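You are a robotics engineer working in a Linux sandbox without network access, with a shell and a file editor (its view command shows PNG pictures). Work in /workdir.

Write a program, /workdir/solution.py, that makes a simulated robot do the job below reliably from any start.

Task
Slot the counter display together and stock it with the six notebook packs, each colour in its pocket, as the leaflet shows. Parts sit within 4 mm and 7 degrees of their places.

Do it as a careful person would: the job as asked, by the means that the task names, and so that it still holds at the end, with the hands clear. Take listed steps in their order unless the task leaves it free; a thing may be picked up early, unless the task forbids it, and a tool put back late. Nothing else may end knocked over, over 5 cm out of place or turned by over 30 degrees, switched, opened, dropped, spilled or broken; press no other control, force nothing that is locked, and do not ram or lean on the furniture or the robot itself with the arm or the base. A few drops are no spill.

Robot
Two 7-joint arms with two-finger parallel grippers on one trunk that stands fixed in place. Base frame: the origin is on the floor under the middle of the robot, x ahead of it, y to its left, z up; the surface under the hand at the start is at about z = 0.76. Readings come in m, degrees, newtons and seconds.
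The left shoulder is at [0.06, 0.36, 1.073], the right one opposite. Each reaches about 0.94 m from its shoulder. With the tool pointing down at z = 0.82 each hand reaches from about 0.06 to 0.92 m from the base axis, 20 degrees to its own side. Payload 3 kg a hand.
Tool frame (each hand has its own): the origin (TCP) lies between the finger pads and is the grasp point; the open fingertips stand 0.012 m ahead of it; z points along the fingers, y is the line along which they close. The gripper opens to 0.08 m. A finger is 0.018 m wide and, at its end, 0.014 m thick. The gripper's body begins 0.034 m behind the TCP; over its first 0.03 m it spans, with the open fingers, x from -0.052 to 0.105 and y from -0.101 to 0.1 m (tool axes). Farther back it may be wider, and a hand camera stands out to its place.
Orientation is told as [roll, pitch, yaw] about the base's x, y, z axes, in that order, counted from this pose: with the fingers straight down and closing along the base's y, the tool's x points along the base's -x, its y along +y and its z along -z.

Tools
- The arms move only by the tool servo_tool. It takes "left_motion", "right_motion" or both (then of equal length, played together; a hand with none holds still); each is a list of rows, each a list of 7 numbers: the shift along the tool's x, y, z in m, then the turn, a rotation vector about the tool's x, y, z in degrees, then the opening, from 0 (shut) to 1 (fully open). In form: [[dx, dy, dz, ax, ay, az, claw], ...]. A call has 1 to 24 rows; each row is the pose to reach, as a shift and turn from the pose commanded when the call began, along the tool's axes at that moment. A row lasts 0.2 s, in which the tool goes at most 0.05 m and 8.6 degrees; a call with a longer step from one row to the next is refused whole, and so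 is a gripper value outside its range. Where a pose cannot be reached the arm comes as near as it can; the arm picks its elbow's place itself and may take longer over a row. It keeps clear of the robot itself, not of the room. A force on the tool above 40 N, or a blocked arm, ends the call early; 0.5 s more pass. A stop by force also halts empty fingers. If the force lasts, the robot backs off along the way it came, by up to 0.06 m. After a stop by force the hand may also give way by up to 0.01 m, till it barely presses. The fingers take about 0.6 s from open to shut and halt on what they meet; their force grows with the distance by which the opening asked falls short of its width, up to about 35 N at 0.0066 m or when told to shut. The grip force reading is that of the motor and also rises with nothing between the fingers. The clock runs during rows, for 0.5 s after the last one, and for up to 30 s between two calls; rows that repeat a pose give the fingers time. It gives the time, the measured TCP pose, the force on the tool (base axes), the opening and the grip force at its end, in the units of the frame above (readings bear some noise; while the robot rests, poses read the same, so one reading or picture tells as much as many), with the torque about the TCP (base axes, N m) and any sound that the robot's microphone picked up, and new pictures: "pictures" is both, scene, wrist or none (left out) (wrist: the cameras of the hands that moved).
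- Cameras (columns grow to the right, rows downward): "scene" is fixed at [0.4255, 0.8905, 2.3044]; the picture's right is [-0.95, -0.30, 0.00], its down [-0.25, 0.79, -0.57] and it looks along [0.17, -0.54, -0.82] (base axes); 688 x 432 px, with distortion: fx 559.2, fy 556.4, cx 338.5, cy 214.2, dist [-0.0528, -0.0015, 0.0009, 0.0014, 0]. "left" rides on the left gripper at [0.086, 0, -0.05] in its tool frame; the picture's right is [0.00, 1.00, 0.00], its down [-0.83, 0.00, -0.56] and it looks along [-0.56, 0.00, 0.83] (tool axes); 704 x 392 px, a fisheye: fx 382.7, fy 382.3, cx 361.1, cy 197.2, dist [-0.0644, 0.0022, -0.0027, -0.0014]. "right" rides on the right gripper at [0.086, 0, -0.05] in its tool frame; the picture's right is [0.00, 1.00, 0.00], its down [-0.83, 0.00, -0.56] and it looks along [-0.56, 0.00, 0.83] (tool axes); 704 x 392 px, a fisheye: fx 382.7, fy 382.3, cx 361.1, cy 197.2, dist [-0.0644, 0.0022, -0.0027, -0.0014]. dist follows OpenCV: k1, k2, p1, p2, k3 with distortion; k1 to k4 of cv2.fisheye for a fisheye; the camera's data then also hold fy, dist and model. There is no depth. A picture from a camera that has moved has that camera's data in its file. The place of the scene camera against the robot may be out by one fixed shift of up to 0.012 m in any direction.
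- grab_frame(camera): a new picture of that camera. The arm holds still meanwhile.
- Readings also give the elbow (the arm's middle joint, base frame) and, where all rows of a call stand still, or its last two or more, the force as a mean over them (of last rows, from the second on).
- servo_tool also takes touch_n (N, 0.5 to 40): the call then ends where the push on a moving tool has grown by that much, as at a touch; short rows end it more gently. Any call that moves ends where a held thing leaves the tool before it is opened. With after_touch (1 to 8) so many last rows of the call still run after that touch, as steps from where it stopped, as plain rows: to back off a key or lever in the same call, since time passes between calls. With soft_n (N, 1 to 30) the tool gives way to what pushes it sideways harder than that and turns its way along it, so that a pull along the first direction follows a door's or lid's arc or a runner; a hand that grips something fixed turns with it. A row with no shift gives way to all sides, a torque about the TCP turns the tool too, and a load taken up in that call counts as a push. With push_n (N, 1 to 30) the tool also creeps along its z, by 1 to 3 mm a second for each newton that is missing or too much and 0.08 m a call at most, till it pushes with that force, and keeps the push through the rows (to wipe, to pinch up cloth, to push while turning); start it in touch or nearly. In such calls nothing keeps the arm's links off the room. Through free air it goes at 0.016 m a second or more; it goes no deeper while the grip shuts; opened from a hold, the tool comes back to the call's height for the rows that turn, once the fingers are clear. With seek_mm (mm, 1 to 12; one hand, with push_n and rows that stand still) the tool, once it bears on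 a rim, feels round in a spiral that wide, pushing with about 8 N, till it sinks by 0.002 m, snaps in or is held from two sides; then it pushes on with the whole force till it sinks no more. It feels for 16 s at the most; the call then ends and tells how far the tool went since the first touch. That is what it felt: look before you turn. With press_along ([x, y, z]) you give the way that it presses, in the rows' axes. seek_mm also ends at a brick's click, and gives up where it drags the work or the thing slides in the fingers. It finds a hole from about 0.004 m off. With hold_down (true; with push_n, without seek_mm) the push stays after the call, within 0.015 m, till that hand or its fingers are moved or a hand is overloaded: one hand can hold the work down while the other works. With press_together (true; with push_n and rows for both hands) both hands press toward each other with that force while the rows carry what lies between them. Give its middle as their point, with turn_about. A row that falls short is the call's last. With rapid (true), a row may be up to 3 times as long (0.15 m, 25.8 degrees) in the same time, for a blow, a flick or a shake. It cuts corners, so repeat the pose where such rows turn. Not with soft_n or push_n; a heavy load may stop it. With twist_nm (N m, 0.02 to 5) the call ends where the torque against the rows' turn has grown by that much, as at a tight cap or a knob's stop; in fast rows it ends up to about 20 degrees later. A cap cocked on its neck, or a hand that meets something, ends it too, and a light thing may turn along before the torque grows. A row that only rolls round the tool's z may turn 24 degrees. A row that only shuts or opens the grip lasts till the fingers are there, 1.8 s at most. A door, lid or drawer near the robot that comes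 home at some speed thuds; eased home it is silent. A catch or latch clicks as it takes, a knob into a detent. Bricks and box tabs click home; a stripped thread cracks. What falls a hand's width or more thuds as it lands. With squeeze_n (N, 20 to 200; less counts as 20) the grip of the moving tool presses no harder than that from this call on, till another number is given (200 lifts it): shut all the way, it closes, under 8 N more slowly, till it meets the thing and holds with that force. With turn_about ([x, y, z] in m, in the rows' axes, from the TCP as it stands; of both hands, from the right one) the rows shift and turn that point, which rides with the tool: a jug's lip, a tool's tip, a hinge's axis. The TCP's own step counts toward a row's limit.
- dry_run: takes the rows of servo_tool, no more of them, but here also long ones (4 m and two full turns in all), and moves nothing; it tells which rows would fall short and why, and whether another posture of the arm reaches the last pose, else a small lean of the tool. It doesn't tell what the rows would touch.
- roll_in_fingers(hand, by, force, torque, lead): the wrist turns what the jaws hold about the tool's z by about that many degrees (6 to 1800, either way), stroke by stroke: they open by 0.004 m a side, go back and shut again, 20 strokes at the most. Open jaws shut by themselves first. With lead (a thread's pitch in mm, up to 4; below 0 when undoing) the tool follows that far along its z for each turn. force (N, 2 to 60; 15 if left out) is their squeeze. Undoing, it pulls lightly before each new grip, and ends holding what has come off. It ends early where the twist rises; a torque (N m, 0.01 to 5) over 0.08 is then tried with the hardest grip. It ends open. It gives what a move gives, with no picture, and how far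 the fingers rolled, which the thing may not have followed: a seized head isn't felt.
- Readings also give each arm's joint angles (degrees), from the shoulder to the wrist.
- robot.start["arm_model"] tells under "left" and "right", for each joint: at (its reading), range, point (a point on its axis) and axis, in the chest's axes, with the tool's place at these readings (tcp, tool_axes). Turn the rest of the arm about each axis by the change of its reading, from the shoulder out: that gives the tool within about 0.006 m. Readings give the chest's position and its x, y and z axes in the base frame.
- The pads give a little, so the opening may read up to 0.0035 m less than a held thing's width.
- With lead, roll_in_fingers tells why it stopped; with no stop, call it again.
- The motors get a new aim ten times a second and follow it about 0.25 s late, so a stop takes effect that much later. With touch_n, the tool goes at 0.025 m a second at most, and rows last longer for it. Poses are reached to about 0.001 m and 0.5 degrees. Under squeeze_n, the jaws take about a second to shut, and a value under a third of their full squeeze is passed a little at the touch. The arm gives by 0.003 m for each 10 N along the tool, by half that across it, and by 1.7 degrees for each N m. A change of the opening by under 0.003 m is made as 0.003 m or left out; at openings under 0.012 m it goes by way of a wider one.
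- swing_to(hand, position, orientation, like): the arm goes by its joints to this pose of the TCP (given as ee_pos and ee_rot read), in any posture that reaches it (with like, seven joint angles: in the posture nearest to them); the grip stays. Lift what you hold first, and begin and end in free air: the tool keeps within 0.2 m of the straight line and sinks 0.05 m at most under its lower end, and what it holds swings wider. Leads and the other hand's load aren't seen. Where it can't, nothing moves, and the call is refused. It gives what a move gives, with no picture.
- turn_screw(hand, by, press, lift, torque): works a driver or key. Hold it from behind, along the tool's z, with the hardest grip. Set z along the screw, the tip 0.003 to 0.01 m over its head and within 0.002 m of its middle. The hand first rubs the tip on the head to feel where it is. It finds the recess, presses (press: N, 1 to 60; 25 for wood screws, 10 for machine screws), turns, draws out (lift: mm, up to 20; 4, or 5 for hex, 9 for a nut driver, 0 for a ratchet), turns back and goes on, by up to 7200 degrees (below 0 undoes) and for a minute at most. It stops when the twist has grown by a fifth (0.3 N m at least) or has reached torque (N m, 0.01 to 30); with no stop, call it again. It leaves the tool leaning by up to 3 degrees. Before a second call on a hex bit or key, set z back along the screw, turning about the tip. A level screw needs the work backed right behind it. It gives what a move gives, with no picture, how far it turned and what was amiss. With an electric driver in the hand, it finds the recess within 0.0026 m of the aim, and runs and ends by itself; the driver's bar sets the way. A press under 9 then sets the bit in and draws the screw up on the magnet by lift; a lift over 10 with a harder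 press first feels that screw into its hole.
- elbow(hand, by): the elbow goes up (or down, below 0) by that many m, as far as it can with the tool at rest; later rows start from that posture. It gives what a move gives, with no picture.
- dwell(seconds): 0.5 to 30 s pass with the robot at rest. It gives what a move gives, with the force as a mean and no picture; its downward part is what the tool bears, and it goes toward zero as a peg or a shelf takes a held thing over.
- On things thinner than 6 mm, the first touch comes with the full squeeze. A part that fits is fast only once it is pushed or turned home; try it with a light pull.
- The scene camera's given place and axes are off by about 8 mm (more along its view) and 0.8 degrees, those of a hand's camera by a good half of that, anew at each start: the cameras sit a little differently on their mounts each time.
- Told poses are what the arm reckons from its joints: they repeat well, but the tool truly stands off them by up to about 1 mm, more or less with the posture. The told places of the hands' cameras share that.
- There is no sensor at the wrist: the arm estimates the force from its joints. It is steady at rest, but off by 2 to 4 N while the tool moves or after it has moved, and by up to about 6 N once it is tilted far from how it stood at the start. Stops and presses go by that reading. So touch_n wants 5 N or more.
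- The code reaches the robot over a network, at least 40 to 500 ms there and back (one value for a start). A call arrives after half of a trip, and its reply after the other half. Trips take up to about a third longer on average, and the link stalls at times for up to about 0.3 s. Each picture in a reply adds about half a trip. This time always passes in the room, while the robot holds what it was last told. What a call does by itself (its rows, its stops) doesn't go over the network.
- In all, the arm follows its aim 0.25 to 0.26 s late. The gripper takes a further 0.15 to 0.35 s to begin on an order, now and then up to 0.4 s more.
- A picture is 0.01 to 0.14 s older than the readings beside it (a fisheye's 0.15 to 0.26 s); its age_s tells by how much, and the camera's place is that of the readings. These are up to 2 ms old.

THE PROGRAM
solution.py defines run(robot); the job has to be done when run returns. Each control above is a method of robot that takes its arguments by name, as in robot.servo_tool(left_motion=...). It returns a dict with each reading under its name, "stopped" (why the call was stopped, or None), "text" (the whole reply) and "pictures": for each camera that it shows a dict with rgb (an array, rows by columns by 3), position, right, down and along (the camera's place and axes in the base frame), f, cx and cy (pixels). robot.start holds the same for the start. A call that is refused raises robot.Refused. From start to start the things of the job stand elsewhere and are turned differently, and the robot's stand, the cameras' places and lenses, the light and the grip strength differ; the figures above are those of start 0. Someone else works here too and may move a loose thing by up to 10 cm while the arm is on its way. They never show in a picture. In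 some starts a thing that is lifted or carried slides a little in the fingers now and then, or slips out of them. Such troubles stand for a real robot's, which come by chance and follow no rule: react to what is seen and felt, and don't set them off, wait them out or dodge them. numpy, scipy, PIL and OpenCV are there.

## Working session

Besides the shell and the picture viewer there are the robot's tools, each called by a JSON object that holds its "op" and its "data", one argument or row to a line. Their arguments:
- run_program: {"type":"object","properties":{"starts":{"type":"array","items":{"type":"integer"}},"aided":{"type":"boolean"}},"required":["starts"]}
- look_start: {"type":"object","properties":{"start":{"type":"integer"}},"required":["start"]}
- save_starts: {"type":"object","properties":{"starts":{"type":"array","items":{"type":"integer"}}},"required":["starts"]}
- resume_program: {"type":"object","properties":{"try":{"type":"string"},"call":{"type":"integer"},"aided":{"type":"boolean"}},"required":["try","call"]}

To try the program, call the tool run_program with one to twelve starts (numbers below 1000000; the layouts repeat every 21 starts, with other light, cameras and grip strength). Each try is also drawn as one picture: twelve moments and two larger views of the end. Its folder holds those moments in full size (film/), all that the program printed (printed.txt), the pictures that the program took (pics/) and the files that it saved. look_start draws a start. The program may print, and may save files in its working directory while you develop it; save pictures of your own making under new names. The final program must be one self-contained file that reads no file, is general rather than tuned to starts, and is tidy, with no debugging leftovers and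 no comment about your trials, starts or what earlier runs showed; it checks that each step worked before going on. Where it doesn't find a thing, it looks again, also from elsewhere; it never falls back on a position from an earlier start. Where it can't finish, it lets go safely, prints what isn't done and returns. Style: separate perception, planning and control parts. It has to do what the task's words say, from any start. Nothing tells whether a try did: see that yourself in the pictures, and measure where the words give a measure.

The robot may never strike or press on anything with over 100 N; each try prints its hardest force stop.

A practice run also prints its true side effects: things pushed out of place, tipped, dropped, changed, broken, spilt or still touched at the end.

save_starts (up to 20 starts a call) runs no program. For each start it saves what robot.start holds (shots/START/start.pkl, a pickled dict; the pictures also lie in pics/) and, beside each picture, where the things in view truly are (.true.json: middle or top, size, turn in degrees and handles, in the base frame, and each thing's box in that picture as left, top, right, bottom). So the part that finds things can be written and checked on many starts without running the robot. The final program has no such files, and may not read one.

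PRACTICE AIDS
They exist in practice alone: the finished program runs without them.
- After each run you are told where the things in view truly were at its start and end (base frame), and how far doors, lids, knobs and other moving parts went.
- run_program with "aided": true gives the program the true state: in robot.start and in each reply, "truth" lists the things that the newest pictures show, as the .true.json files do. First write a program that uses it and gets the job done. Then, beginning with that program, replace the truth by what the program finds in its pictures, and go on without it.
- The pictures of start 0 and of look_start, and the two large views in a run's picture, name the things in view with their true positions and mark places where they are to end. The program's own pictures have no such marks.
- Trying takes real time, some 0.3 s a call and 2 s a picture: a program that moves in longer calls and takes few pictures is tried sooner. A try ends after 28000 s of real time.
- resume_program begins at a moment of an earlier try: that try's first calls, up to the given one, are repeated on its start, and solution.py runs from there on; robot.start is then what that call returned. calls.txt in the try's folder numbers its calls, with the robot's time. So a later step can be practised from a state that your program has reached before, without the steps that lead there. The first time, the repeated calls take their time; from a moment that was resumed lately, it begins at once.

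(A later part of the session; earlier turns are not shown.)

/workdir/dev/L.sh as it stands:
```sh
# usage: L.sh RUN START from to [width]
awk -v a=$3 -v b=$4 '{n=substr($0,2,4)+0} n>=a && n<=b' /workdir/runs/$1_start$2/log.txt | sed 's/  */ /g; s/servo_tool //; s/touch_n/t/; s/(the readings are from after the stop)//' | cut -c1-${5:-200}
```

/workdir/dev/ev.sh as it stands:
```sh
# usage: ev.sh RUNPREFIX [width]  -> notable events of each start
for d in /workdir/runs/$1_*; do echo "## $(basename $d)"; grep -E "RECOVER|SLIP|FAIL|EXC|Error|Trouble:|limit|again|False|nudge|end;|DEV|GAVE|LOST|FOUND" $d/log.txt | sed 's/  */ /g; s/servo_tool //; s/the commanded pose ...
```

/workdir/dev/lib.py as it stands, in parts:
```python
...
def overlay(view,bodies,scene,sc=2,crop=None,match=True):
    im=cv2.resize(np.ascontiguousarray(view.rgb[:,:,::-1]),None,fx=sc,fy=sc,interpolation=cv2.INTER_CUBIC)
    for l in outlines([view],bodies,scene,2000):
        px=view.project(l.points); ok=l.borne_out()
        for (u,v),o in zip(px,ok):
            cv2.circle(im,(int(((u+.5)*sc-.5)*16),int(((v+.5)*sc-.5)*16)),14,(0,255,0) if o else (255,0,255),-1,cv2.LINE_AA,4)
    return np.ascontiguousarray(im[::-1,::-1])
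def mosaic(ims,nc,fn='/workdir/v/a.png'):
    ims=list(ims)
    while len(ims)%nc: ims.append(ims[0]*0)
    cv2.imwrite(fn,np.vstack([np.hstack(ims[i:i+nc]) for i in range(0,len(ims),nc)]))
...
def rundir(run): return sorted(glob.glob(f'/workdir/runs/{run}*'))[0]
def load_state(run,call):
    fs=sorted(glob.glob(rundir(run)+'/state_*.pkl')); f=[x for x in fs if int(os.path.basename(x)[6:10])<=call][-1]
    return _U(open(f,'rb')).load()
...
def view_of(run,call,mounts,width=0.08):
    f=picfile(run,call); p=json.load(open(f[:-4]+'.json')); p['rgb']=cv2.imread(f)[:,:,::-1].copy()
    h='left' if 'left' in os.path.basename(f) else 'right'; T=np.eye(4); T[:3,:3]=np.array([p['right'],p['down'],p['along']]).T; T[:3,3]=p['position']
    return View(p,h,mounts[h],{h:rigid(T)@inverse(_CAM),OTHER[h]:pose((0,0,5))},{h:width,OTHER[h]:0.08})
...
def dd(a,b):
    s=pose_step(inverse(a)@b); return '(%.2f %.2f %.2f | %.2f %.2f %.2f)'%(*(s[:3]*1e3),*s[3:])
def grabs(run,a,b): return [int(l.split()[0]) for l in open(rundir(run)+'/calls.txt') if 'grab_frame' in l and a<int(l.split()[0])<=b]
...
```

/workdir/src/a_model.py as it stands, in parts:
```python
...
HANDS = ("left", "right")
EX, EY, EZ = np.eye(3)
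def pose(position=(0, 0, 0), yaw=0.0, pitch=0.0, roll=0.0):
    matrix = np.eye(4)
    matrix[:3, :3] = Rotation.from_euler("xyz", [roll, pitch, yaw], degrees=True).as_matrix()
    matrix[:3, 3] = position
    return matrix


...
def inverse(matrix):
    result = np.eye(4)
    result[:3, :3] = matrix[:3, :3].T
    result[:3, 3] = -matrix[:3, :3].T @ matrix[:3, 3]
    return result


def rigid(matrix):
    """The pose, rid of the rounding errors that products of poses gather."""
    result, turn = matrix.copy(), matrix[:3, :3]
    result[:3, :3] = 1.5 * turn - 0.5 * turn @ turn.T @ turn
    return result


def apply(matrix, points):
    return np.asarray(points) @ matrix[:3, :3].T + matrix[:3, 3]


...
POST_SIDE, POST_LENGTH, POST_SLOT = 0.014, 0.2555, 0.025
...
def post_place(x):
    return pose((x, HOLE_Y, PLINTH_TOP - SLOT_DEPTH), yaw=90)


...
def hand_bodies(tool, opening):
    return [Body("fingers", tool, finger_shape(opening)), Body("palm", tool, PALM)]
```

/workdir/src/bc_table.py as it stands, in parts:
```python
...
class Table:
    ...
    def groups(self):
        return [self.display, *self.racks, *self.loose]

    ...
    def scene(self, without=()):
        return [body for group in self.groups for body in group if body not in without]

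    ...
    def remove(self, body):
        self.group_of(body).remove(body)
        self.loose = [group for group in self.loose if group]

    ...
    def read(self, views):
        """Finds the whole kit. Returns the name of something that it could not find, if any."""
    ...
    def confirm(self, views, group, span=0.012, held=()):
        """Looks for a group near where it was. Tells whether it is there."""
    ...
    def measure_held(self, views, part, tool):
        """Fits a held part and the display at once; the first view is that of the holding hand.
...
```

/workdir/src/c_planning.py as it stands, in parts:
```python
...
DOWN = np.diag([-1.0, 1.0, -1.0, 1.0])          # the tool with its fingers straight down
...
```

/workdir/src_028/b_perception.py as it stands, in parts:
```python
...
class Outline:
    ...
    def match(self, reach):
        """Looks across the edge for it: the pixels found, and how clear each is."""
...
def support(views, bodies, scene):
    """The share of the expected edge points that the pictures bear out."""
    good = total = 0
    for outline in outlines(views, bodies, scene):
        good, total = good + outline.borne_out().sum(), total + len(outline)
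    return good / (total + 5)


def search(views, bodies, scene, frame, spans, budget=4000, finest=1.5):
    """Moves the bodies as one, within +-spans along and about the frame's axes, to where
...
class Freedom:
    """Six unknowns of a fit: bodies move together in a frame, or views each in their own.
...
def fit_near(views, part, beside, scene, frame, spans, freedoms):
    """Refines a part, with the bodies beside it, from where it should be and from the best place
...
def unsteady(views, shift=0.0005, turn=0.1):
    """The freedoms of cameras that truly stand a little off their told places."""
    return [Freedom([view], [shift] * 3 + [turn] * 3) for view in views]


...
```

```bash
cd /workdir && for s in 21 23 24 25 26 27 29 30; do echo "## $s"; grep -E "mounts" runs/028_start$s/log.txt | cut -c1-200; done; bash dev/ev.sh 028_start30 170; grep -E " held " runs/028_start30/log.txt | awk 'NR%2==0' | cut -c1-220 | head -40
```

```text
## 21
[  14   17.9] mounts (2.74 3.58 -5.63 | -0.15 0.27 -0.03) (-3.07 -1.80 -0.58 | -0.03 -0.02 -0.02) plinth (746.1 -61.0 760.0 | 0.00 0.00 136.16)
[  14   17.9] mounts (3.08 4.11 -6.14 | -0.07 0.27 -0.04) (-3.16 -1.57 -0.74 | -0.00 -0.00 -0.03) plinth (746.0 -60.9 760.0 | 0.00 0.00 136.18)
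[ 125  278.5] mounts (0.97 2.49 -6.10 | 0.00 0.18 0.05) (-2.32 -1.95 -0.75 | -0.49 0.08 0.19) plinth (532.7 -52.7 760.0 | 0.00 -0.00 -91.59)
## 23
[  14   22.5] mounts (0.82 1.24 4.17 | -0.26 0.07 -0.17) (3.03 -0.16 -1.27 | 0.49 0.19 -0.14) plinth (782.2 -77.3 760.0 | -0.00 0.00 85.13)
[  14   22.5] mounts (0.49 1.80 3.19 | -0.12 0.10 -0.24) (2.59 0.22 -1.49 | 0.53 0.23 -0.20) plinth (781.9 -77.4 760.0 | -0.00 0.00 85.22)
[ 194  461.9] mounts (-0.55 2.48 4.51 | -0.20 -0.03 -0.10) (2.44 -0.68 -0.44 | 0.39 0.21 -0.01) plinth (531.9 -58.4 760.0 | -0.00 -0.00 -81.27)
## 24
[  15   21.6] mounts (0.21 -7.59 -8.61 | -0.72 0.38 -0.29) (-0.02 -2.13 -0.81 | -0.22 0.20 0.25) plinth (767.0 -136.5 760.0 | -0.00 -0.00 -84.99)
[  15   21.6] mounts (0.70 -6.40 -9.79 | -0.50 0.35 -0.33) (-0.44 -1.98 -1.39 | -0.16 0.23 0.22) plinth (766.4 -136.5 760.0 | -0.00 -0.00 -84.95)
[ 232  418.4] mounts (-2.57 -5.52 -6.56 | -0.35 0.46 -0.12) (-0.44 -2.59 -0.38 | -0.41 0.10 0.30) plinth (554.4 -79.4 760.0 | 0.00 -0.00 -92.14)
## 25
[  14   16.8] mounts (0.92 -2.04 0.30 | 0.14 0.55 0.06) (0.02 -0.65 -2.79 | -0.42 0.12 0.02) plinth (746.5 46.8 760.0 | -0.00 0.00 -89.34)
[  14   16.8] mounts (1.05 -1.35 -0.41 | 0.26 0.55 0.05) (-0.23 -0.42 -2.98 | -0.37 0.14 0.01) plinth (746.1 46.7 760.0 | -0.00 0.00 -89.32)
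[ 304  578.5] mounts (2.87 1.51 3.11 | 0.02 0.57 0.19) (2.45 0.31 0.63 | -0.54 0.17 0.19) plinth (531.0 32.9 760.0 | -0.00 -0.00 -88.86)
## 26
[  14   20.3] mounts (6.81 1.37 -13.57 | -0.33 0.04 -0.17) (0.13 5.02 -9.30 | 0.18 0.22 0.39) plinth (759.3 -39.3 760.0 | -0.00 0.00 -1.93)
[  14   20.3] mounts (6.74 1.32 -14.63 | -0.24 0.04 -0.18) (-0.05 4.89 -10.02 | 0.24 0.22 0.38) plinth (758.4 -39.4 760.0 | -0.00 0.00 -1.91)
[ 259  590.4] mounts (3.04 0.18 -13.16 | -0.44 0.25 -0.27) (0.77 2.18 -9.15 | -0.07 0.26 0.34) plinth (526.7 -0.4 760.0 | -0.00 0.00 -88.09)
## 27
[  14   25.0] mounts (1.92 -3.08 -2.77 | -0.28 -0.23 0.16) (1.18 -2.78 -2.23 | -0.01 -0.37 -0.02) plinth (770.2 -83.8 760.0 | -0.00 0.00 -116.50)
[  14   25.0] mounts (2.09 -1.97 -3.30 | -0.12 -0.23 0.11) (1.70 -3.28 -2.04 | -0.06 -0.43 -0.14) plinth (769.9 -83.8 760.0 | -0.00 0.00 -116.43)
[ 111  279.3] mounts (-0.36 -1.34 -1.65 | -0.29 -0.10 0.05) (1.32 -3.88 -0.73 | -0.06 -0.29 -0.20) plinth (533.1 -98.8 760.0 | -0.00 0.00 -90.43)
## 29
[  14   20.9] mounts (-1.42 0.90 2.43 | -0.07 0.81 0.11) (0.70 -2.22 3.30 | -0.29 0.04 0.18) plinth (763.4 -3.3 760.0 | -0.00 -0.00 -87.27)
[  14   20.9] mounts (-1.78 0.89 1.57 | 0.03 0.83 0.04) (0.31 -1.89 2.86 | -0.23 0.07 0.11) plinth (762.7 -3.4 760.0 | -0.00 0.00 -87.19)
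[ 123  276.5] mounts (-1.96 0.81 2.98 | -0.30 0.77 0.14) (0.58 -1.87 4.47 | -0.49 0.07 0.30) plinth (585.0 -25.4 760.0 | 0.00 -0.00 -98.11)
## 30
[  14   22.8] mounts (-1.27 -2.00 5.86 | -0.10 0.08 -0.34) (-0.02 -0.02 -5.71 | -0.48 0.11 -0.19) plinth (764.7 -52.5 760.0 | -0.00 0.00 -77.47)
[  14   22.8] mounts (-0.88 -1.77 5.11 | -0.01 0.06 -0.33) (-0.33 0.14 -6.34 | -0.40 0.11 -0.19) plinth (763.9 -52.5 760.0 | -0.00 0.00 -77.46)
[ 223  450.1] mounts (0.64 -0.34 7.70 | -0.18 0.04 -0.25) (0.83 0.20 -3.45 | -0.59 0.00 0.02) plinth (529.9 -62.6 760.0 | -0.00 0.00 -90.05)
## 028_start30_*
[ 246  501.3]   held True moved (-0.25 0.16 -0.14 | 0.07 0.47 -0.01) disp (0.03 -0.03 -0.08 | 0.00 -0.04 0.02) rel (-110.0 -10.8 33.2 | 0.11 3.04 90.11) sup 0.89 0.80
[ 280  573.9]   held True moved (0.63 -0.16 0.46 | -0.03 -0.21 0.01) disp (-0.02 0.04 0.04 | 0.04 0.00 -0.01) rel (-0.2 -9.4 33.7 | -0.14 2.13 89.90) sup 0.90 0.84
[ 351  722.1]   held True moved (1.94 0.85 0.97 | 0.09 -0.08 0.01) disp (0.03 0.02 -0.10 | 0.09 -0.10 0.02) rel (111.3 -8.3 74.5 | 0.09 2.71 90.37) sup 0.89 0.71
[ 404  820.1]    . servo_tool {} STOP row 5 (left hand): the held thing left the tool; the commanded pose is now the measured one l [0.5441 0.3294 0.8413] F[0.3, -0.3, 0.6] w0.0
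[ 443  893.3]   held True moved (0.26 0.16 -0.09 | -0.05 0.04 -0.02) disp (-0.02 0.01 -0.01 | 0.03 0.01 -0.00) rel (-0.0 -67.3 76.4 | -0.18 0.26 -0.04) sup 0.25 0.92
[ 486  972.5]   held True moved (-0.48 0.48 -0.46 | 0.06 0.07 -0.06) disp (0.04 -0.04 -0.03 | -0.04 -0.01 0.01) rel (-0.2 8.7 135.5 | 0.20 -0.27 -0.08) sup 0.92 0.85
[ 518 1035.5]   held True moved (-0.46 0.17 0.33 | 0.12 0.13 -0.00) disp (0.40 -0.38 -0.73 | -0.04 -0.18 0.14) rel (0.1 46.7 165.1 | 0.16 -0.00 -0.07) sup 0.29 0.90
[ 563 1123.0]   held True moved (0.72 0.12 0.05 | -0.00 -0.12 0.03) disp (0.23 -0.12 -0.04 | -0.08 -0.13 -0.05) rel (-55.8 -11.8 136.1 | 0.12 -0.37 -179.84) sup 0.58 0.55
[ 598 1184.3]   held True moved (-0.28 0.13 0.18 | -0.00 -0.23 -0.01) disp (0.05 -0.07 -0.02 | -0.04 -0.02 0.02) rel (55.0 -11.5 136.3 | -0.16 -0.05 -0.23) sup 0.50 0.51
[ 629 1245.3]   held True moved (0.07 0.06 -2.57 | -0.01 1.88 0.02) disp (0.25 -0.13 -0.19 | -0.07 -0.15 -0.02) rel (-54.6 25.9 164.0 | -0.13 1.94 0.02) sup 0.46 0.62
[ 661 1299.0]   held True moved (0.20 -0.44 0.24 | -0.02 -0.53 0.10) disp (0.01 -0.02 -0.08 | -0.05 -0.02 -0.04) rel (54.7 26.7 165.9 | 0.03 -0.35 179.91) sup 0.49 0.70
[ 692 1353.9]   held True moved (0.31 0.46 -0.28 | 0.12 -0.29 0.12) disp (-0.01 0.00 -0.16 | -0.03 -0.04 -0.03) rel (-54.3 -49.5 103.7 | -0.15 -0.51 -0.01) sup 0.68 0.51
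[ 723 1408.8]   held True moved (-0.04 -0.04 -0.36 | 0.03 -0.19 0.07) disp (0.19 0.05 -0.17 | -0.03 -0.11 -0.07) rel (54.6 -49.0 105.3 | 0.26 -0.11 0.02) sup 0.69 0.57
[ 753 1465.9]   held True moved (-0.46 0.05 0.55 | 0.05 0.15 0.09) disp (0.16 -0.26 -0.33 | -0.12 -0.10 -0.10) rel (-55.0 -11.9 136.6 | -0.13 0.04 0.10) sup 0.73 0.58
[ 782 1518.2]   held True moved (0.13 -0.09 -0.53 | 0.03 -0.14 0.01) disp (0.03 0.01 -0.44 | -0.06 -0.04 -0.05) rel (54.8 -11.3 135.5 | -0.00 -0.25 0.04) sup 0.71 0.47
[ 816 1580.1]   held True moved (0.08 -0.62 -0.76 | 0.01 -0.20 0.08) disp (-0.24 -0.21 -0.15 | -0.08 0.09 -0.09) rel (-55.7 26.0 165.3 | 0.10 0.06 0.03) sup 0.72 0.62
[ 849 1638.9]   held True moved (0.26 -0.30 -0.27 | 0.01 0.00 0.03) disp (-0.18 -0.09 -0.18 | -0.06 0.06 -0.04) rel (55.0 26.4 165.4 | 0.27 -0.31 0.11) sup 0.75 0.57
[ 879 1694.2]   held True moved (1.30 -1.92 0.02 | 0.03 -0.37 -0.02) disp (0.09 -0.27 0.13 | -0.17 -0.06 0.00) rel (-57.0 73.9 34.4 | 7.87 7.52 90.23) sup 0.93 0.80
[ 921 1778.1]   held True moved (-2.50 -0.09 0.47 | -0.02 -0.18 -0.01) disp (0.19 -0.20 0.03 | -0.12 -0.10 -0.08) rel (52.5 72.7 76.7 | -8.28 -8.23 -89.29) sup 0.67 0.85
[ 954 1842.0]   held True moved (1.41 0.34 1.23 | 0.06 -0.07 0.00) disp (0.46 -0.67 -0.46 | -0.13 -0.02 0.02) rel (0.5 74.8 310.7 | 0.20 -0.25 0.01) sup 0.26 0.82
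[ 967 1865.0]   held True moved (-9.14 -0.15 7.58 | -0.05 11.71 0.00) disp (-0.67 2.38 -0.58 | -0.01 -0.02 -0.02) rel (-8.1 70.7 311.6 | -0.45 11.74 0.03) sup 0.00 0.80
[ 977 1878.4]   held True moved (-0.06 0.29 -1.11 | 0.07 -0.19 0.00) disp (-0.96 -1.92 -0.56 | -0.17 -0.02 0.20) rel (-0.4 74.7 268.3 | -0.15 0.01 -0.15) sup 0.00 0.89
[ 992 1900.3]   held True moved (0.14 0.36 -1.22 | 0.08 -0.43 0.01) disp (-0.88 -2.37 -0.47 | -0.16 -0.02 0.17) rel (0.2 73.7 303.2 | -0.15 -0.83 -0.17) sup 0.00 0.90
[1002 1912.6]   held True moved (-0.10 0.31 0.37 | 0.07 0.15 0.00) disp (-0.98 -2.17 -0.63 | -0.17 -0.03 0.22) rel (0.5 74.4 268.9 | 0.05 0.17 0.21) sup 0.00 0.86
[1018 1942.9]   held True moved (-0.09 0.16 -0.24 | 0.10 0.24 0.03) disp (0.68 -1.43 -1.20 | -0.20 -0.06 0.01) rel (-0.3 73.8 270.3 | 0.20 0.15 0.17) sup 0.27 0.83
[1031 1962.9]   held True moved (-0.72 0.30 -1.09 | 0.11 0.55 0.03) disp (0.88 -1.39 -1.54 | -0.16 -0.08 0.06) rel (-0.9 75.0 307.8 | 0.37 0.62 0.32) sup 0.13 0.88
[1041 1975.6]   held True moved (-0.08 0.19 0.46 | 0.09 0.20 0.03) disp (0.63 -1.54 -1.31 | -0.22 -0.09 0.06) rel (-0.4 73.6 268.8 | 0.21 -0.01 0.27) sup 0.27 0.89grep: /workdir/runs/028_start30_*/log.txt: No such file or directory
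```

```bash
cd /workdir && bash dev/L.sh 028 30 905 1060 210; cat runs/028_start30/printed.txt | tail
```

```text
[ 906 1746.1] unwind right [-24.4, -28.9, -8.6, 148.9, -4.5, 59.9, -29.4] -> [13.3, -39.0, -42.7, 147.6, -27.9, 65.9, -9.9] 2.0s
[ 906 1746.1] ===== fit post
[ 906 1746.1] ===== fit post
[ 910 1754.5] confirm post stand True (0.26 1.47 0.00 | -0.00 -0.00 0.32) sup 0.63
[ 910 1754.5] part post True (0.02 -0.03 -0.00 | 0.00 0.00 0.03) sup 0.44
[ 913 1763.0] . {'t': 8.0} r [ 0.946 -0.3544 0.992 ] F[0.5, 1.1, 2.5] w0.0245
[ 915 1765.5] close_on post right (0.0 0.0 227.5 | 0.00 36.00 -180.00) tool (945.7 -354.6 991.5 | -0.20 36.00 154.53) True w 0.0136
[ 915 1765.5] lift post right
[ 921 1778.1] confirm plinth True (-1.54 2.04 -0.19 | 0.20 0.03 0.03) sup 0.61
[ 921 1778.1] held True moved (-2.50 -0.09 0.47 | -0.02 -0.18 -0.01) disp (0.19 -0.20 0.03 | -0.12 -0.10 -0.08) rel (52.5 72.7 76.7 | -8.28 -8.23 -89.29) sup 0.67 0.85
[ 923 1784.8] . {'t': 8} r [ 0.6327 -0.1456 1.0188] F[2.8, -2.0, -1.1] w0.0136
[ 925 1784.8] held True moved (-0.50 -0.00 0.01 | -0.01 0.12 -0.01) disp (0.20 -0.25 -0.02 | -0.09 -0.08 -0.02) rel (53.0 72.0 35.7 | -7.81 -8.09 -89.43) sup 0.67 0.81
[ 930 1794.8] . {'t': 6} STOP row 12 (right hand): touch r [ 0.6322 -0.145 1.0097] F[0.4, 1.0, 0.5] w0.0136
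[ 930 1794.8] lower 13.9 left 4.8
[ 932 1798.7] . {'t': 6} r [ 0.6386 -0.151 1.0054] F[2.0, 3.8, 1.7] w0.0136
[ 932 1798.7] lower 3.7 left -0.3
[ 934 1805.1] . {'t': 8.0} r [ 0.6036 -0.1169 0.9956] F[2.5, -1.4, 7.9] w0.0136
[ 934 1805.1] lower 15.0 left 3.9
[ 934 1805.1] inserted, height 0.4 drop 0.0
[ 939 1810.4] part post True (3.55 -0.01 0.08 | -0.04 -0.72 -0.21) sup 0.68
[ 939 1810.4] ===== fit header
[ 941 1814.4] part header True (-0.00 0.00 0.00 | 0.00 0.00 -0.00) sup 0.94
[ 944 1823.1] . {'t': 8.0} l [0.6625 0.2582 0.813 ] F[-0.4, 0.2, 0.7] w0.0155
[ 946 1825.6] close_on header left (0.0 0.0 47.0 | 0.00 0.00 0.00) tool (662.7 258.5 813.0 | -0.45 -0.00 -90.96) True w 0.004
[ 946 1825.6] lift header left
[ 954 1842.0] held True moved (1.41 0.34 1.23 | 0.06 -0.07 0.00) disp (0.46 -0.67 -0.46 | -0.13 -0.02 0.02) rel (0.5 74.8 310.7 | 0.20 -0.25 0.01) sup 0.26 0.82
[ 956 1848.2] . {'t': 8} l [ 0.6074 -0.062 1.074 ] F[0.5, -0.2, -0.1] w0.004
[ 958 1848.2] confirm plinth True (-0.57 0.72 0.46 | 0.13 0.02 0.01) sup 0.60
[ 958 1848.2] held True moved (-0.54 0.35 -0.03 | 0.09 0.48 0.01) disp (0.87 -1.53 -1.33 | -0.21 -0.09 0.06) rel (-0.2 75.4 269.8 | -0.00 0.80 -0.05) sup 0.11 0.88
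[ 963 1857.8] . {'t': 8} STOP row 12 (left hand): touch l [ 0.6067 -0.0618 1.0591] F[0.3, -0.6, 1.5] w0.004
[ 963 1857.8] lower 33.5 left 19.9
[ 964 1863.0] . {'push_n': 7, 'press_along': [0.00523596383141958, 0.00698116460057274, 0.9999619232868701]} l [ 0.6067 -0.0618 1.0589] F[-0.4, -0.5, 7.0] w0.004
[ 967 1865.0] confirm plinth True (-0.84 1.52 1.34 | 0.21 0.09 -0.06) sup 0.62
[ 967 1865.0] held True moved (-9.14 -0.15 7.58 | -0.05 11.71 0.00) disp (-0.67 2.38 -0.58 | -0.01 -0.02 -0.02) rel (-8.1 70.7 311.6 | -0.45 11.74 0.03) sup 0.00 0.80
[ 969 1872.0] . {'t': 8} l [ 0.6098 -0.062 1.0697] F[-0.4, -0.7, 5.4] w0.004
[ 971 1872.0] confirm plinth True (0.67 -1.66 0.58 | 0.01 0.02 0.05) sup 0.59
[ 971 1872.0] held True moved (-0.83 0.19 -3.12 | 0.06 1.16 -0.00) disp (-1.07 -1.09 -0.41 | -0.14 -0.02 0.16) rel (0.1 77.2 268.1 | 0.40 1.10 -0.24) sup 0.00 0.83
[ 977 1878.4] confirm plinth True (1.36 1.27 0.41 | 0.14 0.02 -0.21) sup 0.58
[ 977 1878.4] held True moved (-0.06 0.29 -1.11 | 0.07 -0.19 0.00) disp (-0.96 -1.92 -0.56 | -0.17 -0.02 0.20) rel (-0.4 74.7 268.3 | -0.15 0.01 -0.15) sup 0.00 0.89
[ 983 1884.8] confirm plinth True (0.90 1.92 0.56 | 0.17 0.02 -0.19) sup 0.58
[ 983 1884.8] held True moved (-0.07 0.30 -0.49 | 0.07 -0.02 0.00) disp (-1.03 -1.99 -0.60 | -0.17 -0.02 0.19) rel (0.4 74.4 268.1 | -0.24 -0.09 -0.18) sup 0.00 0.84
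[ 988 1893.3] . {'t': 8} STOP row 6 (left hand): touch l [ 0.6054 -0.061 1.0706] F[-0.3, -0.5, 0.5] w0.004
[ 988 1893.3] lower 33.2 left 32.7
[ 989 1898.5] . {'push_n': 7, 'press_along': [0.224951054343865, 0.003401186245594212, 0.9743641285893618]} l [ 0.6062 -0.0611 1.0704] F[-0.3, 0.2, 6.0] w0.004
[ 992 1900.3] confirm plinth True (0.93 1.86 0.61 | 0.17 0.02 -0.15) sup 0.58
[ 992 1900.3] held True moved (0.14 0.36 -1.22 | 0.08 -0.43 0.01) disp (-0.88 -2.37 -0.47 | -0.16 -0.02 0.17) rel (0.2 73.7 303.2 | -0.15 -0.83 -0.17) sup 0.00 0.90
[ 994 1906.2] . {'t': 8} l [ 0.6058 -0.0623 1.072 ] F[0.7, 0.2, -0.9] w0.004
[ 996 1906.2] confirm plinth True (0.62 2.37 0.47 | 0.16 0.02 -0.18) sup 0.59
[ 996 1906.2] held True moved (-0.13 0.33 0.69 | 0.07 0.24 0.00) disp (-1.03 -2.30 -0.67 | -0.17 -0.03 0.22) rel (0.9 74.0 268.6 | 0.05 0.12 0.34) sup 0.00 0.87
[1002 1912.6] confirm plinth True (1.21 2.34 0.67 | 0.17 0.03 -0.19) sup 0.58
[1002 1912.6] held True moved (-0.10 0.31 0.37 | 0.07 0.15 0.00) disp (-0.98 -2.17 -0.63 | -0.17 -0.03 0.22) rel (0.5 74.4 268.9 | 0.05 0.17 0.21) sup 0.00 0.86
[1007 1921.0] . {'t': 8} STOP row 7 (left hand): touch l [ 0.6067 -0.0618 1.0696] F[0.1, -0.4, -0.6] w0.004
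[1007 1921.0] lower 32.7 left 31.5
[1008 1926.2] . {'push_n': 7, 'press_along': [0.2283508701106557, 0.003398424575146178, 0.9735729714973158]} l [ 0.6067 -0.0628 1.0588] F[1.5, -1.3, 4.4] w0.004
[1009 1928.2] . {'t': 8} STOP row 6 (left hand): touch l [ 0.6075 -0.0631 1.0595] F[1.0, -1.2, 0.2] w0.004
[1009 1928.2] lower 20.7 left 21.4
[1010 1933.4] . {'push_n': 7, 'press_along': [0.23344536385590542, -1.3877787807814457e-17, 0.9723699203976766]} l [ 0.6072 -0.0624 1.0591] F[0.2, -1.2, 6.5] w0.004
[1014 1936.5] confirm plinth True (0.98 2.09 0.64 | 0.17 0.03 -0.28) sup 0.59
[1014 1936.5] held True moved (10.12 0.27 0.94 | 0.06 -11.19 0.02) disp (-0.11 -2.33 0.25 | -0.15 -0.01 0.01) rel (10.1 74.9 306.2 | 0.01 -11.84 0.20) sup 0.06 0.87
[1016 1942.9] . {'t': 8} l [ 0.6058 -0.0612 1.0731] F[0.4, 0.9, -0.1] w0.004
[1018 1942.9] confirm plinth True (-0.02 1.42 -0.25 | 0.15 0.01 0.05) sup 0.60
[1018 1942.9] held True moved (-0.09 0.16 -0.24 | 0.10 0.24 0.03) disp (0.68 -1.43 -1.20 | -0.20 -0.06 0.01) rel (-0.3 73.8 270.3 | 0.20 0.15 0.17) sup 0.27 0.83
[1021 1946.0] confirm plinth True (-0.48 1.63 1.21 | 0.20 0.06 -0.04) sup 0.61
[1021 1946.0] held True moved (-0.02 0.21 -0.08 | 0.09 0.19 0.02) disp (0.70 -1.70 -1.51 | -0.22 -0.07 0.05) rel (-1.0 74.7 268.9 | 0.21 0.35 0.16) sup 0.13 0.86
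[1024 1952.3] . {'t': 8} STOP row 7 (left hand): touch l [ 0.6068 -0.0598 1.0694] F[0.6, 0.2, -0.2] w0.004
[1024 1952.3] lower 33.4 left 31.8
[1025 1957.5] . {'push_n': 7, 'press_along': [0.03489949670250096, -0.0, 0.9993908270190958]} l [ 0.6067 -0.0595 1.0694] F[0.1, -0.3, 7.8] w0.004
[1027 1960.4] Trouble: the header does not go in
[1027 1960.4] RECOVER
[1027 1960.4] ===== fit header
[1031 1962.9] confirm plinth True (-0.89 1.52 1.52 | 0.22 0.07 -0.10) sup 0.61
[1031 1962.9] held True moved (-0.72 0.30 -1.09 | 0.11 0.55 0.03) disp (0.88 -1.39 -1.54 | -0.16 -0.08 0.06) rel (-0.9 75.0 307.8 | 0.37 0.62 0.32) sup 0.13 0.88
[1033 1969.0] . {'t': 8} l [ 0.6059 -0.0618 1.0726] F[0.6, -0.8, -1.2] w0.004
[1035 1969.0] confirm plinth True (-0.60 1.44 1.54 | 0.16 0.08 -0.02) sup 0.62
[1035 1969.0] held True moved (0.41 0.21 0.22 | 0.09 -0.12 0.03) disp (0.65 -1.53 -1.31 | -0.21 -0.06 0.03) rel (0.5 73.9 269.0 | 0.10 -0.23 0.28) sup 0.07 0.88
[1041 1975.6] confirm plinth True (-0.60 1.52 1.32 | 0.21 0.06 -0.04) sup 0.61
[1041 1975.6] held True moved (-0.08 0.19 0.46 | 0.09 0.20 0.03) disp (0.63 -1.54 -1.31 | -0.22 -0.09 0.06) rel (-0.4 73.6 268.8 | 0.21 -0.01 0.27) sup 0.27 0.89
[1047 1982.2] confirm plinth True (-1.16 1.48 1.32 | 0.22 0.09 -0.05) sup 0.62
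[1047 1982.2] held True moved (-0.18 0.17 0.21 | 0.10 -0.04 0.03) disp (1.01 -1.38 -1.13 | -0.19 -0.10 0.06) rel (-0.6 74.4 268.1 | 0.19 -0.03 0.26) sup 0.20 0.88
[1050 1990.8] . {'t': 8} STOP row 18 (left hand): touch l [ 0.6065 -0.061 1.0443] F[0.2, -0.7, 0.4] w0.004
[1050 1990.8] lower 33.4 left 6.1
[1050 1990.8] inserted, height 2.6 drop 0.0
[1055 1996.1] confirm plinth True (0.04 -0.19 1.13 | 0.19 0.10 -0.02) sup 0.74
[1055 1996.1] part header True (-0.88 -0.59 -0.20 | -0.32 0.29 -0.17) sup 0.89
[1059 2009.2] end; cpu 137
Trying again: the left hand has lost what it held.
Trying again: the left hand has lost what it held.
Trying again: the low board cannot be gripped where it is.
Trying again: the low board cannot be gripped where it is.
Trying again: the low board cannot be gripped where it is.
Trying again: the low board cannot be gripped where it is.
Trying again: the right hand fell short of its goal.
Trying again: the header does not go in.
The display is built and stocked.
[1055 1996.1]   part header True (-0.88 -0.59 -0.20 | -0.32 0.29 -0.17) sup 0.89
```

```bash
cd /workdir && cat > dev/h2.py <<'EOF'
# replay of measure_held: first view fixed vs unsteady
exec(open('/workdir/dev/lib.py').read())
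import re
def cases(run):
    hold=None; last={}
    for l in open(rundir(run)+'/log.txt'):
        m=re.match(r'\[\s*(\d+)',l)
        if not m: continue
        n=int(m[1])
        c=re.search(r'close_on (.+?) (left|right) \((\S+) (\S+) (\S+) \| (\S+) (\S+) (\S+)\).*True w (\S+)',l)
        if c:
            v=[float(x) for x in c.groups()[2:]]
            hold=(c[1],c[2],pose(np.array(v[:3])/1e3,v[5],v[4],v[3])@DOWN,v[6],n)
        if '  held True' in l and hold: last.setdefault(hold[4],[]).append((n,hold))
    return [v[min(1,len(v)-1)] for v in last.values()]
def one(run,n,hold,variant):
    name,hand,grip,w,_=hold
    job=load_state(run,n); T=job.table
    part=next(p for p in T.scene(without=T.display)+T.lost if p.name==name)
    if part in T.scene(): T.remove(part)
    g=grabs(run,0,n)[-2:]
    vs=[view_of(run,g[1],T.mounts,w),view_of(run,g[0],T.mounts)]
    if vs[0].hand!=hand or vs[1].hand==hand: return None
    tools={v.hand:rigid(v.told)@inverse(_CAM) for v in vs}
    for v in vs: v.hands=[b for h in HANDS for b in hand_bodies(tools[h],w if h==hand else .08) if h!=v.hand or b.kind=='fingers']
    tool=tools[hand]; part.pose=tool@inverse(grip)
    T.confirm(vs,T.display,0.004,[part])
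    before=[v.pose for v in vs]
    frame, ends = pose(tool[:3, 3]), part.kind != "post"
    frame[:3, :3] = Rotation.align_vectors([tool[:3, 1], EZ], [EY, EZ], [100, 1])[0].as_matrix()
    sc=[*T.scene(),part]
    fit=fit_near(vs, part, T.display, sc, frame,[0.02 * ends, 0, 0.028 * ends, 0, 12, 0],
        lambda: [Freedom([part], [0.001 + 0.002 * ends, 0.0004 if variant<2 else 0.0002, 0.003 * ends, 0.1, 3, 0.1], frame),
                 Freedom(T.display, [0.002, 0.002, 0.001, 0.15, 0.15, 0.5], T.display[0].pose),
                 *unsteady(vs[1:], 0.001, 0.3), *(unsteady(vs[:1],0.001,0.2) if variant else [])])
    rel=inverse(T.display[0].pose)@part.pose
    return rel,[support([v],[part],sc) for v in vs],[support([v],T.display,sc) for v in vs],dd(vs[0].told@T.mounts[hand],vs[0].pose),inverse(T.display[0].pose)@tool
for run in sys.argv[1:]:
    for n,hold in cases(run):
        try: a=one(run,n,hold,0); b=one(run,n,hold,1)
        except StopIteration: continue
        if a is None: continue
        print(run[-2:],n,hold[0][:8].ljust(8),hold[1][0],'p %.2f %.2f d %.2f %.2f'%(*a[1],*a[2]),'-> p %.2f %.2f d %.2f %.2f'%(*b[1],*b[2]),'drel',np.round((b[0]-a[0])[:3,3]*1e3,1),'view',b[3],flush=True)
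EOF
(python dev/h2.py 028_start30 > /tmp/a1 2>&1 & python dev/h2.py 028_start26 > /tmp/a2 2>&1; wait); cat /tmp/a1 /tmp/a2
```

```text
30 246 panel    l p 0.89 0.80 d 0.97 0.96 -> p 0.90 0.81 d 0.97 0.96 drel [-0.1 -0.  -0.1] view (-0.02 -0.26 -0.56 | 0.02 0.07 -0.14)
30 280 panel    l p 0.90 0.85 d 0.89 0.92 -> p 0.90 0.84 d 0.89 0.92 drel [-0. -0.  0.] view (-0.03 -1.05 -0.22 | -0.07 0.03 -0.09)
30 355 panel    l p 0.82 0.84 d 0.89 0.79 -> p 0.83 0.84 d 0.88 0.78 drel [-0.1  0.  -0. ] view (-0.16 -0.75 0.03 | 0.01 0.03 0.00)
30 443 price bo l p 0.21 0.92 d 0.91 0.81 -> p 0.19 0.92 d 0.91 0.81 drel [ 0.  -0.   0.1] view (0.50 -0.19 0.04 | -0.00 0.08 -0.03)
30 486 high boa l p 0.92 0.85 d 0.88 0.88 -> p 0.92 0.86 d 0.88 0.87 drel [ 0. -0. -0.] view (-0.17 0.41 -0.05 | 0.08 0.15 -0.00)
30 518 tall boa l p 0.26 0.90 d 0.91 0.91 -> p 0.29 0.90 d 0.90 0.91 drel [-0.   0.1 -0.2] view (0.67 0.87 -0.43 | 0.15 0.08 -0.01)
30 563 low rise r p 0.53 0.63 d 0.82 0.82 -> p 0.53 0.63 d 0.83 0.82 drel [ 0.1 -0.1  0.1] view (0.33 0.47 0.12 | -0.20 -0.16 -0.13)
30 598 low rise l p 0.53 0.33 d 0.85 0.86 -> p 0.40 0.53 d 0.85 0.86 drel [-1.  -0.5  1.8] view (0.36 0.24 0.52 | 0.14 0.10 0.03)
30 629 tall ris r p 0.60 0.64 d 0.89 0.85 -> p 0.57 0.68 d 0.89 0.84 drel [-0.  -0.1  0. ] view (0.23 0.24 -0.29 | -0.22 -0.21 -0.03)
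30 661 tall ris r p 0.42 0.71 d 0.83 0.86 -> p 0.49 0.76 d 0.83 0.86 drel [-0.5 -0.1 -0.1] view (0.33 0.53 -0.01 | -0.01 -0.12 -0.01)
30 692 blue pac r p 0.58 0.57 d 0.90 0.81 -> p 0.62 0.57 d 0.91 0.81 drel [-0.  -0.1 -0.2] view (-0.21 -0.40 -0.15 | -0.11 -0.08 0.09)
30 723 orange p r p 0.67 0.61 d 0.95 0.81 -> p 0.66 0.60 d 0.95 0.81 drel [-0.1 -0.1  0.1] view (-0.05 0.15 0.46 | -0.16 -0.10 -0.06)
30 753 red pack r p 0.65 0.62 d 0.78 0.82 -> p 0.68 0.63 d 0.78 0.82 drel [-0.1 -0.   0. ] view (-0.33 0.10 -1.04 | -0.18 -0.06 -0.10)
30 782 green pa r p 0.69 0.48 d 0.84 0.78 -> p 0.69 0.48 d 0.85 0.77 drel [ 0.  -0.1  0.1] view (-0.23 0.63 -0.26 | -0.00 -0.11 -0.06)
30 816 pink pac r p 0.49 0.60 d 0.75 0.83 -> p 0.51 0.59 d 0.78 0.84 drel [-0.2 -0.1  0.1] view (-0.00 1.24 -1.18 | 0.14 -0.08 -0.18)
30 849 purple p r p 0.75 0.57 d 0.81 0.79 -> p 0.75 0.57 d 0.80 0.79 drel [0. 0. 0.] view (-0.48 0.46 -1.18 | -0.02 0.00 -0.17)
30 879 post     r p 0.93 0.82 d 0.76 0.67 -> p 0.91 0.84 d 0.76 0.67 drel [-0.2 -0.3 -0.9] view (-0.39 0.51 -1.17 | 0.30 0.07 -0.03)
30 925 post     r p 0.73 0.81 d 0.75 0.53 -> p 0.75 0.79 d 0.74 0.53 drel [ 0.   0.1 -0.6] view (-1.15 -1.60 -1.94 | -0.36 0.35 -0.03)
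30 958 header   l p 0.26 0.91 d 0.71 0.77 -> p 0.42 0.90 d 0.71 0.78 drel [-0.   0.1  0.5] view (0.22 -0.33 -0.47 | 0.05 0.10 0.07)
26 279 panel    l p 0.93 0.63 d 0.94 0.97 -> p 0.91 0.66 d 0.93 0.96 drel [-0.1  0.1 -0. ] view (-0.26 0.29 0.22 | 0.13 -0.03 0.09)
26 329 panel    l p 0.86 0.75 d 0.91 0.89 -> p 0.89 0.77 d 0.91 0.89 drel [ 0.  -0.   0.1] view (0.06 0.32 0.01 | 0.31 -0.19 0.08)
26 395 panel    l p 0.87 0.78 d 0.89 0.74 -> p 0.92 0.77 d 0.88 0.74 drel [0.3 0.  0.3] view (0.34 -0.59 0.65 | 0.28 -0.41 0.00)
26 444 price bo l p 0.62 0.90 d 0.84 0.80 -> p 0.67 0.90 d 0.84 0.82 drel [ 0.1 -0.2  0.4] view (-0.28 -0.41 0.33 | 0.15 0.39 0.10)
26 475 low boar l p 0.72 0.85 d 0.70 0.79 -> p 0.75 0.85 d 0.70 0.79 drel [-0.2  0.3 -0.2] view (0.09 -0.18 0.05 | 0.07 0.04 0.21)
26 507 high boa l p 0.68 0.84 d 0.92 0.88 -> p 0.84 0.85 d 0.92 0.89 drel [-0.8  0.8 -1.3] view (0.10 0.17 -0.22 | 0.24 0.07 0.32)
26 539 tall boa l p 0.76 0.81 d 0.94 0.85 -> p 0.81 0.81 d 0.95 0.86 drel [-0.2  0.3 -0.5] view (0.20 0.35 -0.95 | 0.14 0.03 0.26)
26 584 low rise l p 0.70 0.39 d 0.78 0.80 -> p 0.70 0.39 d 0.78 0.80 drel [-0.  -0.1  0. ] view (-0.56 0.21 -1.09 | 0.34 0.49 0.25)
26 614 low rise r p 0.61 0.59 d 0.80 0.86 -> p 0.24 0.68 d 0.80 0.86 drel [0.9 0.1 0.9] view (0.31 -0.31 1.60 | 0.10 -0.17 -0.12)
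26 648 tall ris l p 0.63 0.55 d 0.81 0.84 -> p 0.69 0.59 d 0.81 0.84 drel [-0.1 -0.1  0.1] view (-0.22 0.62 -1.62 | 0.19 0.41 0.45)
26 683 tall ris r p 0.37 0.76 d 0.82 0.88 -> p 0.38 0.62 d 0.82 0.89 drel [-0.6 -0.1  1.5] view (0.38 -0.14 0.07 | -0.03 -0.34 -0.08)
26 711 blue pac r p 0.63 0.64 d 0.91 0.77 -> p 0.66 0.65 d 0.91 0.77 drel [-0.  -0.  -0.1] view (0.20 -0.89 -0.02 | -0.02 -0.27 -0.00)
26 744 orange p r p 0.71 0.66 d 0.92 0.79 -> p 0.69 0.68 d 0.92 0.79 drel [-0. -0. -0.] view (0.35 -0.37 1.36 | -0.02 -0.13 0.17)
26 775 red pack r p 0.71 0.64 d 0.76 0.81 -> p 0.73 0.64 d 0.75 0.81 drel [-0.  -0.1  0.1] view (0.04 -0.08 -1.28 | -0.05 -0.15 0.11)
26 807 green pa r p 0.68 0.44 d 0.87 0.80 -> p 0.65 0.48 d 0.87 0.80 drel [ 0.   0.  -0.1] view (-0.16 -0.07 0.65 | 0.09 -0.16 -0.05)
26 841 pink pac r p 0.81 0.53 d 0.77 0.83 -> p 0.81 0.52 d 0.76 0.83 drel [-0.  -0.1  0. ] view (0.07 0.23 -1.36 | 0.03 -0.21 0.00)
26 871 purple p r p 0.76 0.50 d 0.82 0.79 -> p 0.76 0.49 d 0.81 0.80 drel [0.  0.1 0. ] view (-0.08 0.07 -1.11 | -0.02 -0.03 -0.16)
26 904 post     r p 0.79 0.79 d 0.74 0.83 -> p 0.83 0.80 d 0.77 0.84 drel [-0.2  0.   0.1] view (-0.02 1.56 -0.20 | 0.58 0.34 0.12)
26 935 post     r p 0.81 0.69 d 0.83 0.80 -> p 0.84 0.76 d 0.84 0.79 drel [-0.1 -0.1  0.7] view (0.08 0.93 -0.01 | 0.54 0.21 -0.07)
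26 967 header   l p 0.91 0.69 d 0.70 0.78 -> p 0.89 0.66 d 0.70 0.77 drel [ 0.1 -0.   0. ] view (0.19 0.15 -1.75 | 0.02 0.27 0.28)
```

```bash
cd /workdir && cat > dev/h3.py <<'EOF'
exec(open('/workdir/dev/h2.py').read().split('def one')[0])
def headers(run):
    hold=None; out=[]; prev=None
    for l in open(rundir(run)+'/log.txt'):
        m=re.match(r'\[\s*(\d+)',l)
        if not m: continue
        n=int(m[1])
        c=re.search(r'close_on (header) (left|right) \((\S+) (\S+) (\S+) \| (\S+) (\S+) (\S+)\).*True w (\S+)',l)
        if c:
            v=[float(x) for x in c.groups()[2:]]
            hold=(c[1],c[2],pose(np.array(v[:3])/1e3,v[5],v[4],v[3])@DOWN,v[6],n)
        if '  held True' in l and hold: prev=n
        c=re.search(r'lower (\S+) left (\S+)',l)
        if c and prev: out.append((prev,hold,c[2])); prev=None
    return out
for run in sys.argv[1:]:
  for n,hold,left in headers(run):
    name,hand,grip,w,_=hold
    job=load_state(run,hold[4]); T=job.table
    part=next(p for p in T.scene(without=T.display)+T.lost if p.name==name)
    if part in T.scene(): T.remove(part)
    g=grabs(run,0,n)[-2:]
    vs=[view_of(run,g[1],T.mounts,w),view_of(run,g[0],T.mounts)]
    tools={v.hand:rigid(v.told)@inverse(_CAM) for v in vs}
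    if len(tools)<2: continue
    for v in vs: v.hands=[b for h in HANDS for b in hand_bodies(tools[h],w if h==hand else .08) if h!=v.hand or b.kind=='fingers']
    tool=tools[hand]; part.pose=tool@inverse(grip)
    posts=[p for p in T.display if p.kind=='post']
    for p in posts:
        rel=inverse(T.display[0].pose)@p.pose; p.pose=T.display[0].pose@post_place(np.sign(rel[0,3])*0.055)
    T.confirm(vs,T.display,0.004,[part]); T.measure_held(vs,part,tool)
    sc=[*T.scene(),part]; s=''
    for p in posts:
        a=[support([v],[p],sc) for v in vs]
        fit_near(vs,p,[],sc,p.pose,(0,0,0,3,3,0),lambda:[Freedom([p],[0.0003,0.0003,0.0003,1,1,0.5],p.pose)])
        top=apply(inverse(part.pose)@p.pose,(0,0,POST_LENGTH))
        s+=' | top %5.1f %5.1f sup %.2f %.2f -> %.2f %.2f'%(top[0]*1e3,top[1]*1e3,*a,*[support([v],[p],sc) for v in vs])
    print(run[-6:],n,'left',left,s,flush=True)
    if os.environ.get('PIC')==str(n): mosaic([overlay(v,[*posts,part],sc,2) for v in vs],1)
EOF
(PIC=958 python dev/h3.py 028_start30 028_start26 028_start29 028_start21 028_start23 > /tmp/a1 2>&1 & python dev/h3.py 027_start15 027_start16 027_start18 027_start19 027_start20 027_start22 027_start28 027_start33 028_start24 028_start25 028_start27 > /tmp/a2 2>&1; wait); cat /tmp/a1 /tmp/a2
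```

```text
tart30 355 left -0.1 
tart30 443 left 30.3 
tart30 486 left 4.3 
tart30 518 left 5.1 
tart30 563 left -0.4 
tart30 598 left -0.7 
tart30 629 left 0.3 
tart30 661 left 0.3 
tart30 692 left 0.4 
tart30 723 left 0.8 
tart30 753 left -0.8 
tart30 782 left 0.8 
tart30 816 left 0.1 
tart30 849 left 0.7 
tart30 885 left 3.9 
tart30 925 left 4.8 
tart30 958 left 19.9  | top -57.1  -2.9 sup 0.00 0.27 -> 0.00 0.70 | top  53.6  -1.1 sup 0.00 0.57 -> 0.00 0.79
tart30 983 left 32.7  | top -57.4  -4.2 sup 0.00 0.26 -> 0.00 0.82 | top  53.1  -0.4 sup 0.00 0.50 -> 0.00 0.77
tart30 1002 left 31.5  | top -56.7  -1.0 sup 0.00 0.56 -> 0.00 0.79 | top  52.2   0.5 sup 0.00 0.56 -> 0.00 0.76
tart30 1021 left 31.8  | top -56.2  -1.8 sup 0.00 0.41 -> 0.00 0.75 | top  54.4  -1.1 sup 0.00 0.62 -> 0.00 0.78
tart30 1047 left 6.1  | top -56.3  -1.5 sup 0.00 0.39 -> 0.00 0.80 | top  54.5  -1.2 sup 0.00 0.69 -> 0.00 0.79
tart26 584 left -0.0 
tart26 614 left 0.2 
tart26 652 left -0.5 
tart26 683 left -0.7 
tart26 711 left 0.5 
tart26 744 left -0.2 
tart26 775 left 0.2 
tart26 807 left -0.6 
tart26 841 left 0.5 
tart26 871 left -0.6 
tart26 904 left 4.6 
tart26 935 left 4.6 
tart26 967 left 32.3  | top -58.4  -2.7 sup 0.15 0.21 -> 0.81 0.62 | top  53.6  -2.8 sup 0.22 0.39 -> 0.82 0.76
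tart26 978 left 5.1  | top -59.2  -1.9 sup 0.85 0.28 -> 0.82 0.67 | top  53.3  -1.4 sup 0.70 0.40 -> 0.70 0.70
tart29 316 left 8.3 
tart29 345 left 3.3 
tart29 382 left 3.1 
tart29 428 left 0.2 
tart29 459 left -0.4 
tart29 495 left -0.4 
tart29 527 left 0.6 
tart29 554 left 0.4 
tart29 584 left -0.2 
tart29 614 left 0.3 
tart29 645 left -0.4 
tart29 676 left -0.1 
tart29 708 left 0.5 
tart29 739 left 4.2 
tart29 773 left 3.9 
tart29 787 left 5.6 
tart29 819 left 4.7  | top -47.8   5.1 sup 0.39 0.45 -> 0.00 0.69 | top  55.8  -0.4 sup 0.86 0.74 -> 0.86 0.74
tart29 890 left 3.8  | top -59.7   2.9 sup 0.00 0.14 -> 0.32 0.62 | top  69.9   0.0 sup 0.47 0.15 -> 0.82 0.46
tart29 966 left 4.6  | top -59.9   5.4 sup 0.00 0.26 -> 0.29 0.80 | top  71.8  -0.3 sup 0.45 0.28 -> 0.75 0.53
tart21 344 left 2.3 
tart21 373 left 5.4 
tart21 403 left 0.2 
tart21 454 left -0.3 
tart21 483 left 0.2 
tart21 516 left 0.3 
tart21 545 left 1.5 
tart21 668 left 5.5 
tart21 710 left 0.2 
tart21 739 left -0.6 
tart21 1094 left 4.3 
tart21 1133 left 4.3 
tart21 1165 left 2.7  | top -55.6   0.8 sup 0.73 0.58 -> 0.73 0.56 | top  54.4   0.8 sup 0.74 0.66 -> 0.77 0.66
Traceback (most recent call last):
  File "/workdir/dev/h3.py", line 31, in <module>
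    T.confirm(vs,T.display,0.004,[part]); T.measure_held(vs,part,tool)
    ~~~~~~~~~^^^^^^^^^^^^^^^^^^^^^^^^^^^
  File "solution", line 1222, in confirm
AttributeError: 'Table' object has no attribute 'slack'. Did you mean: 'track'?
```

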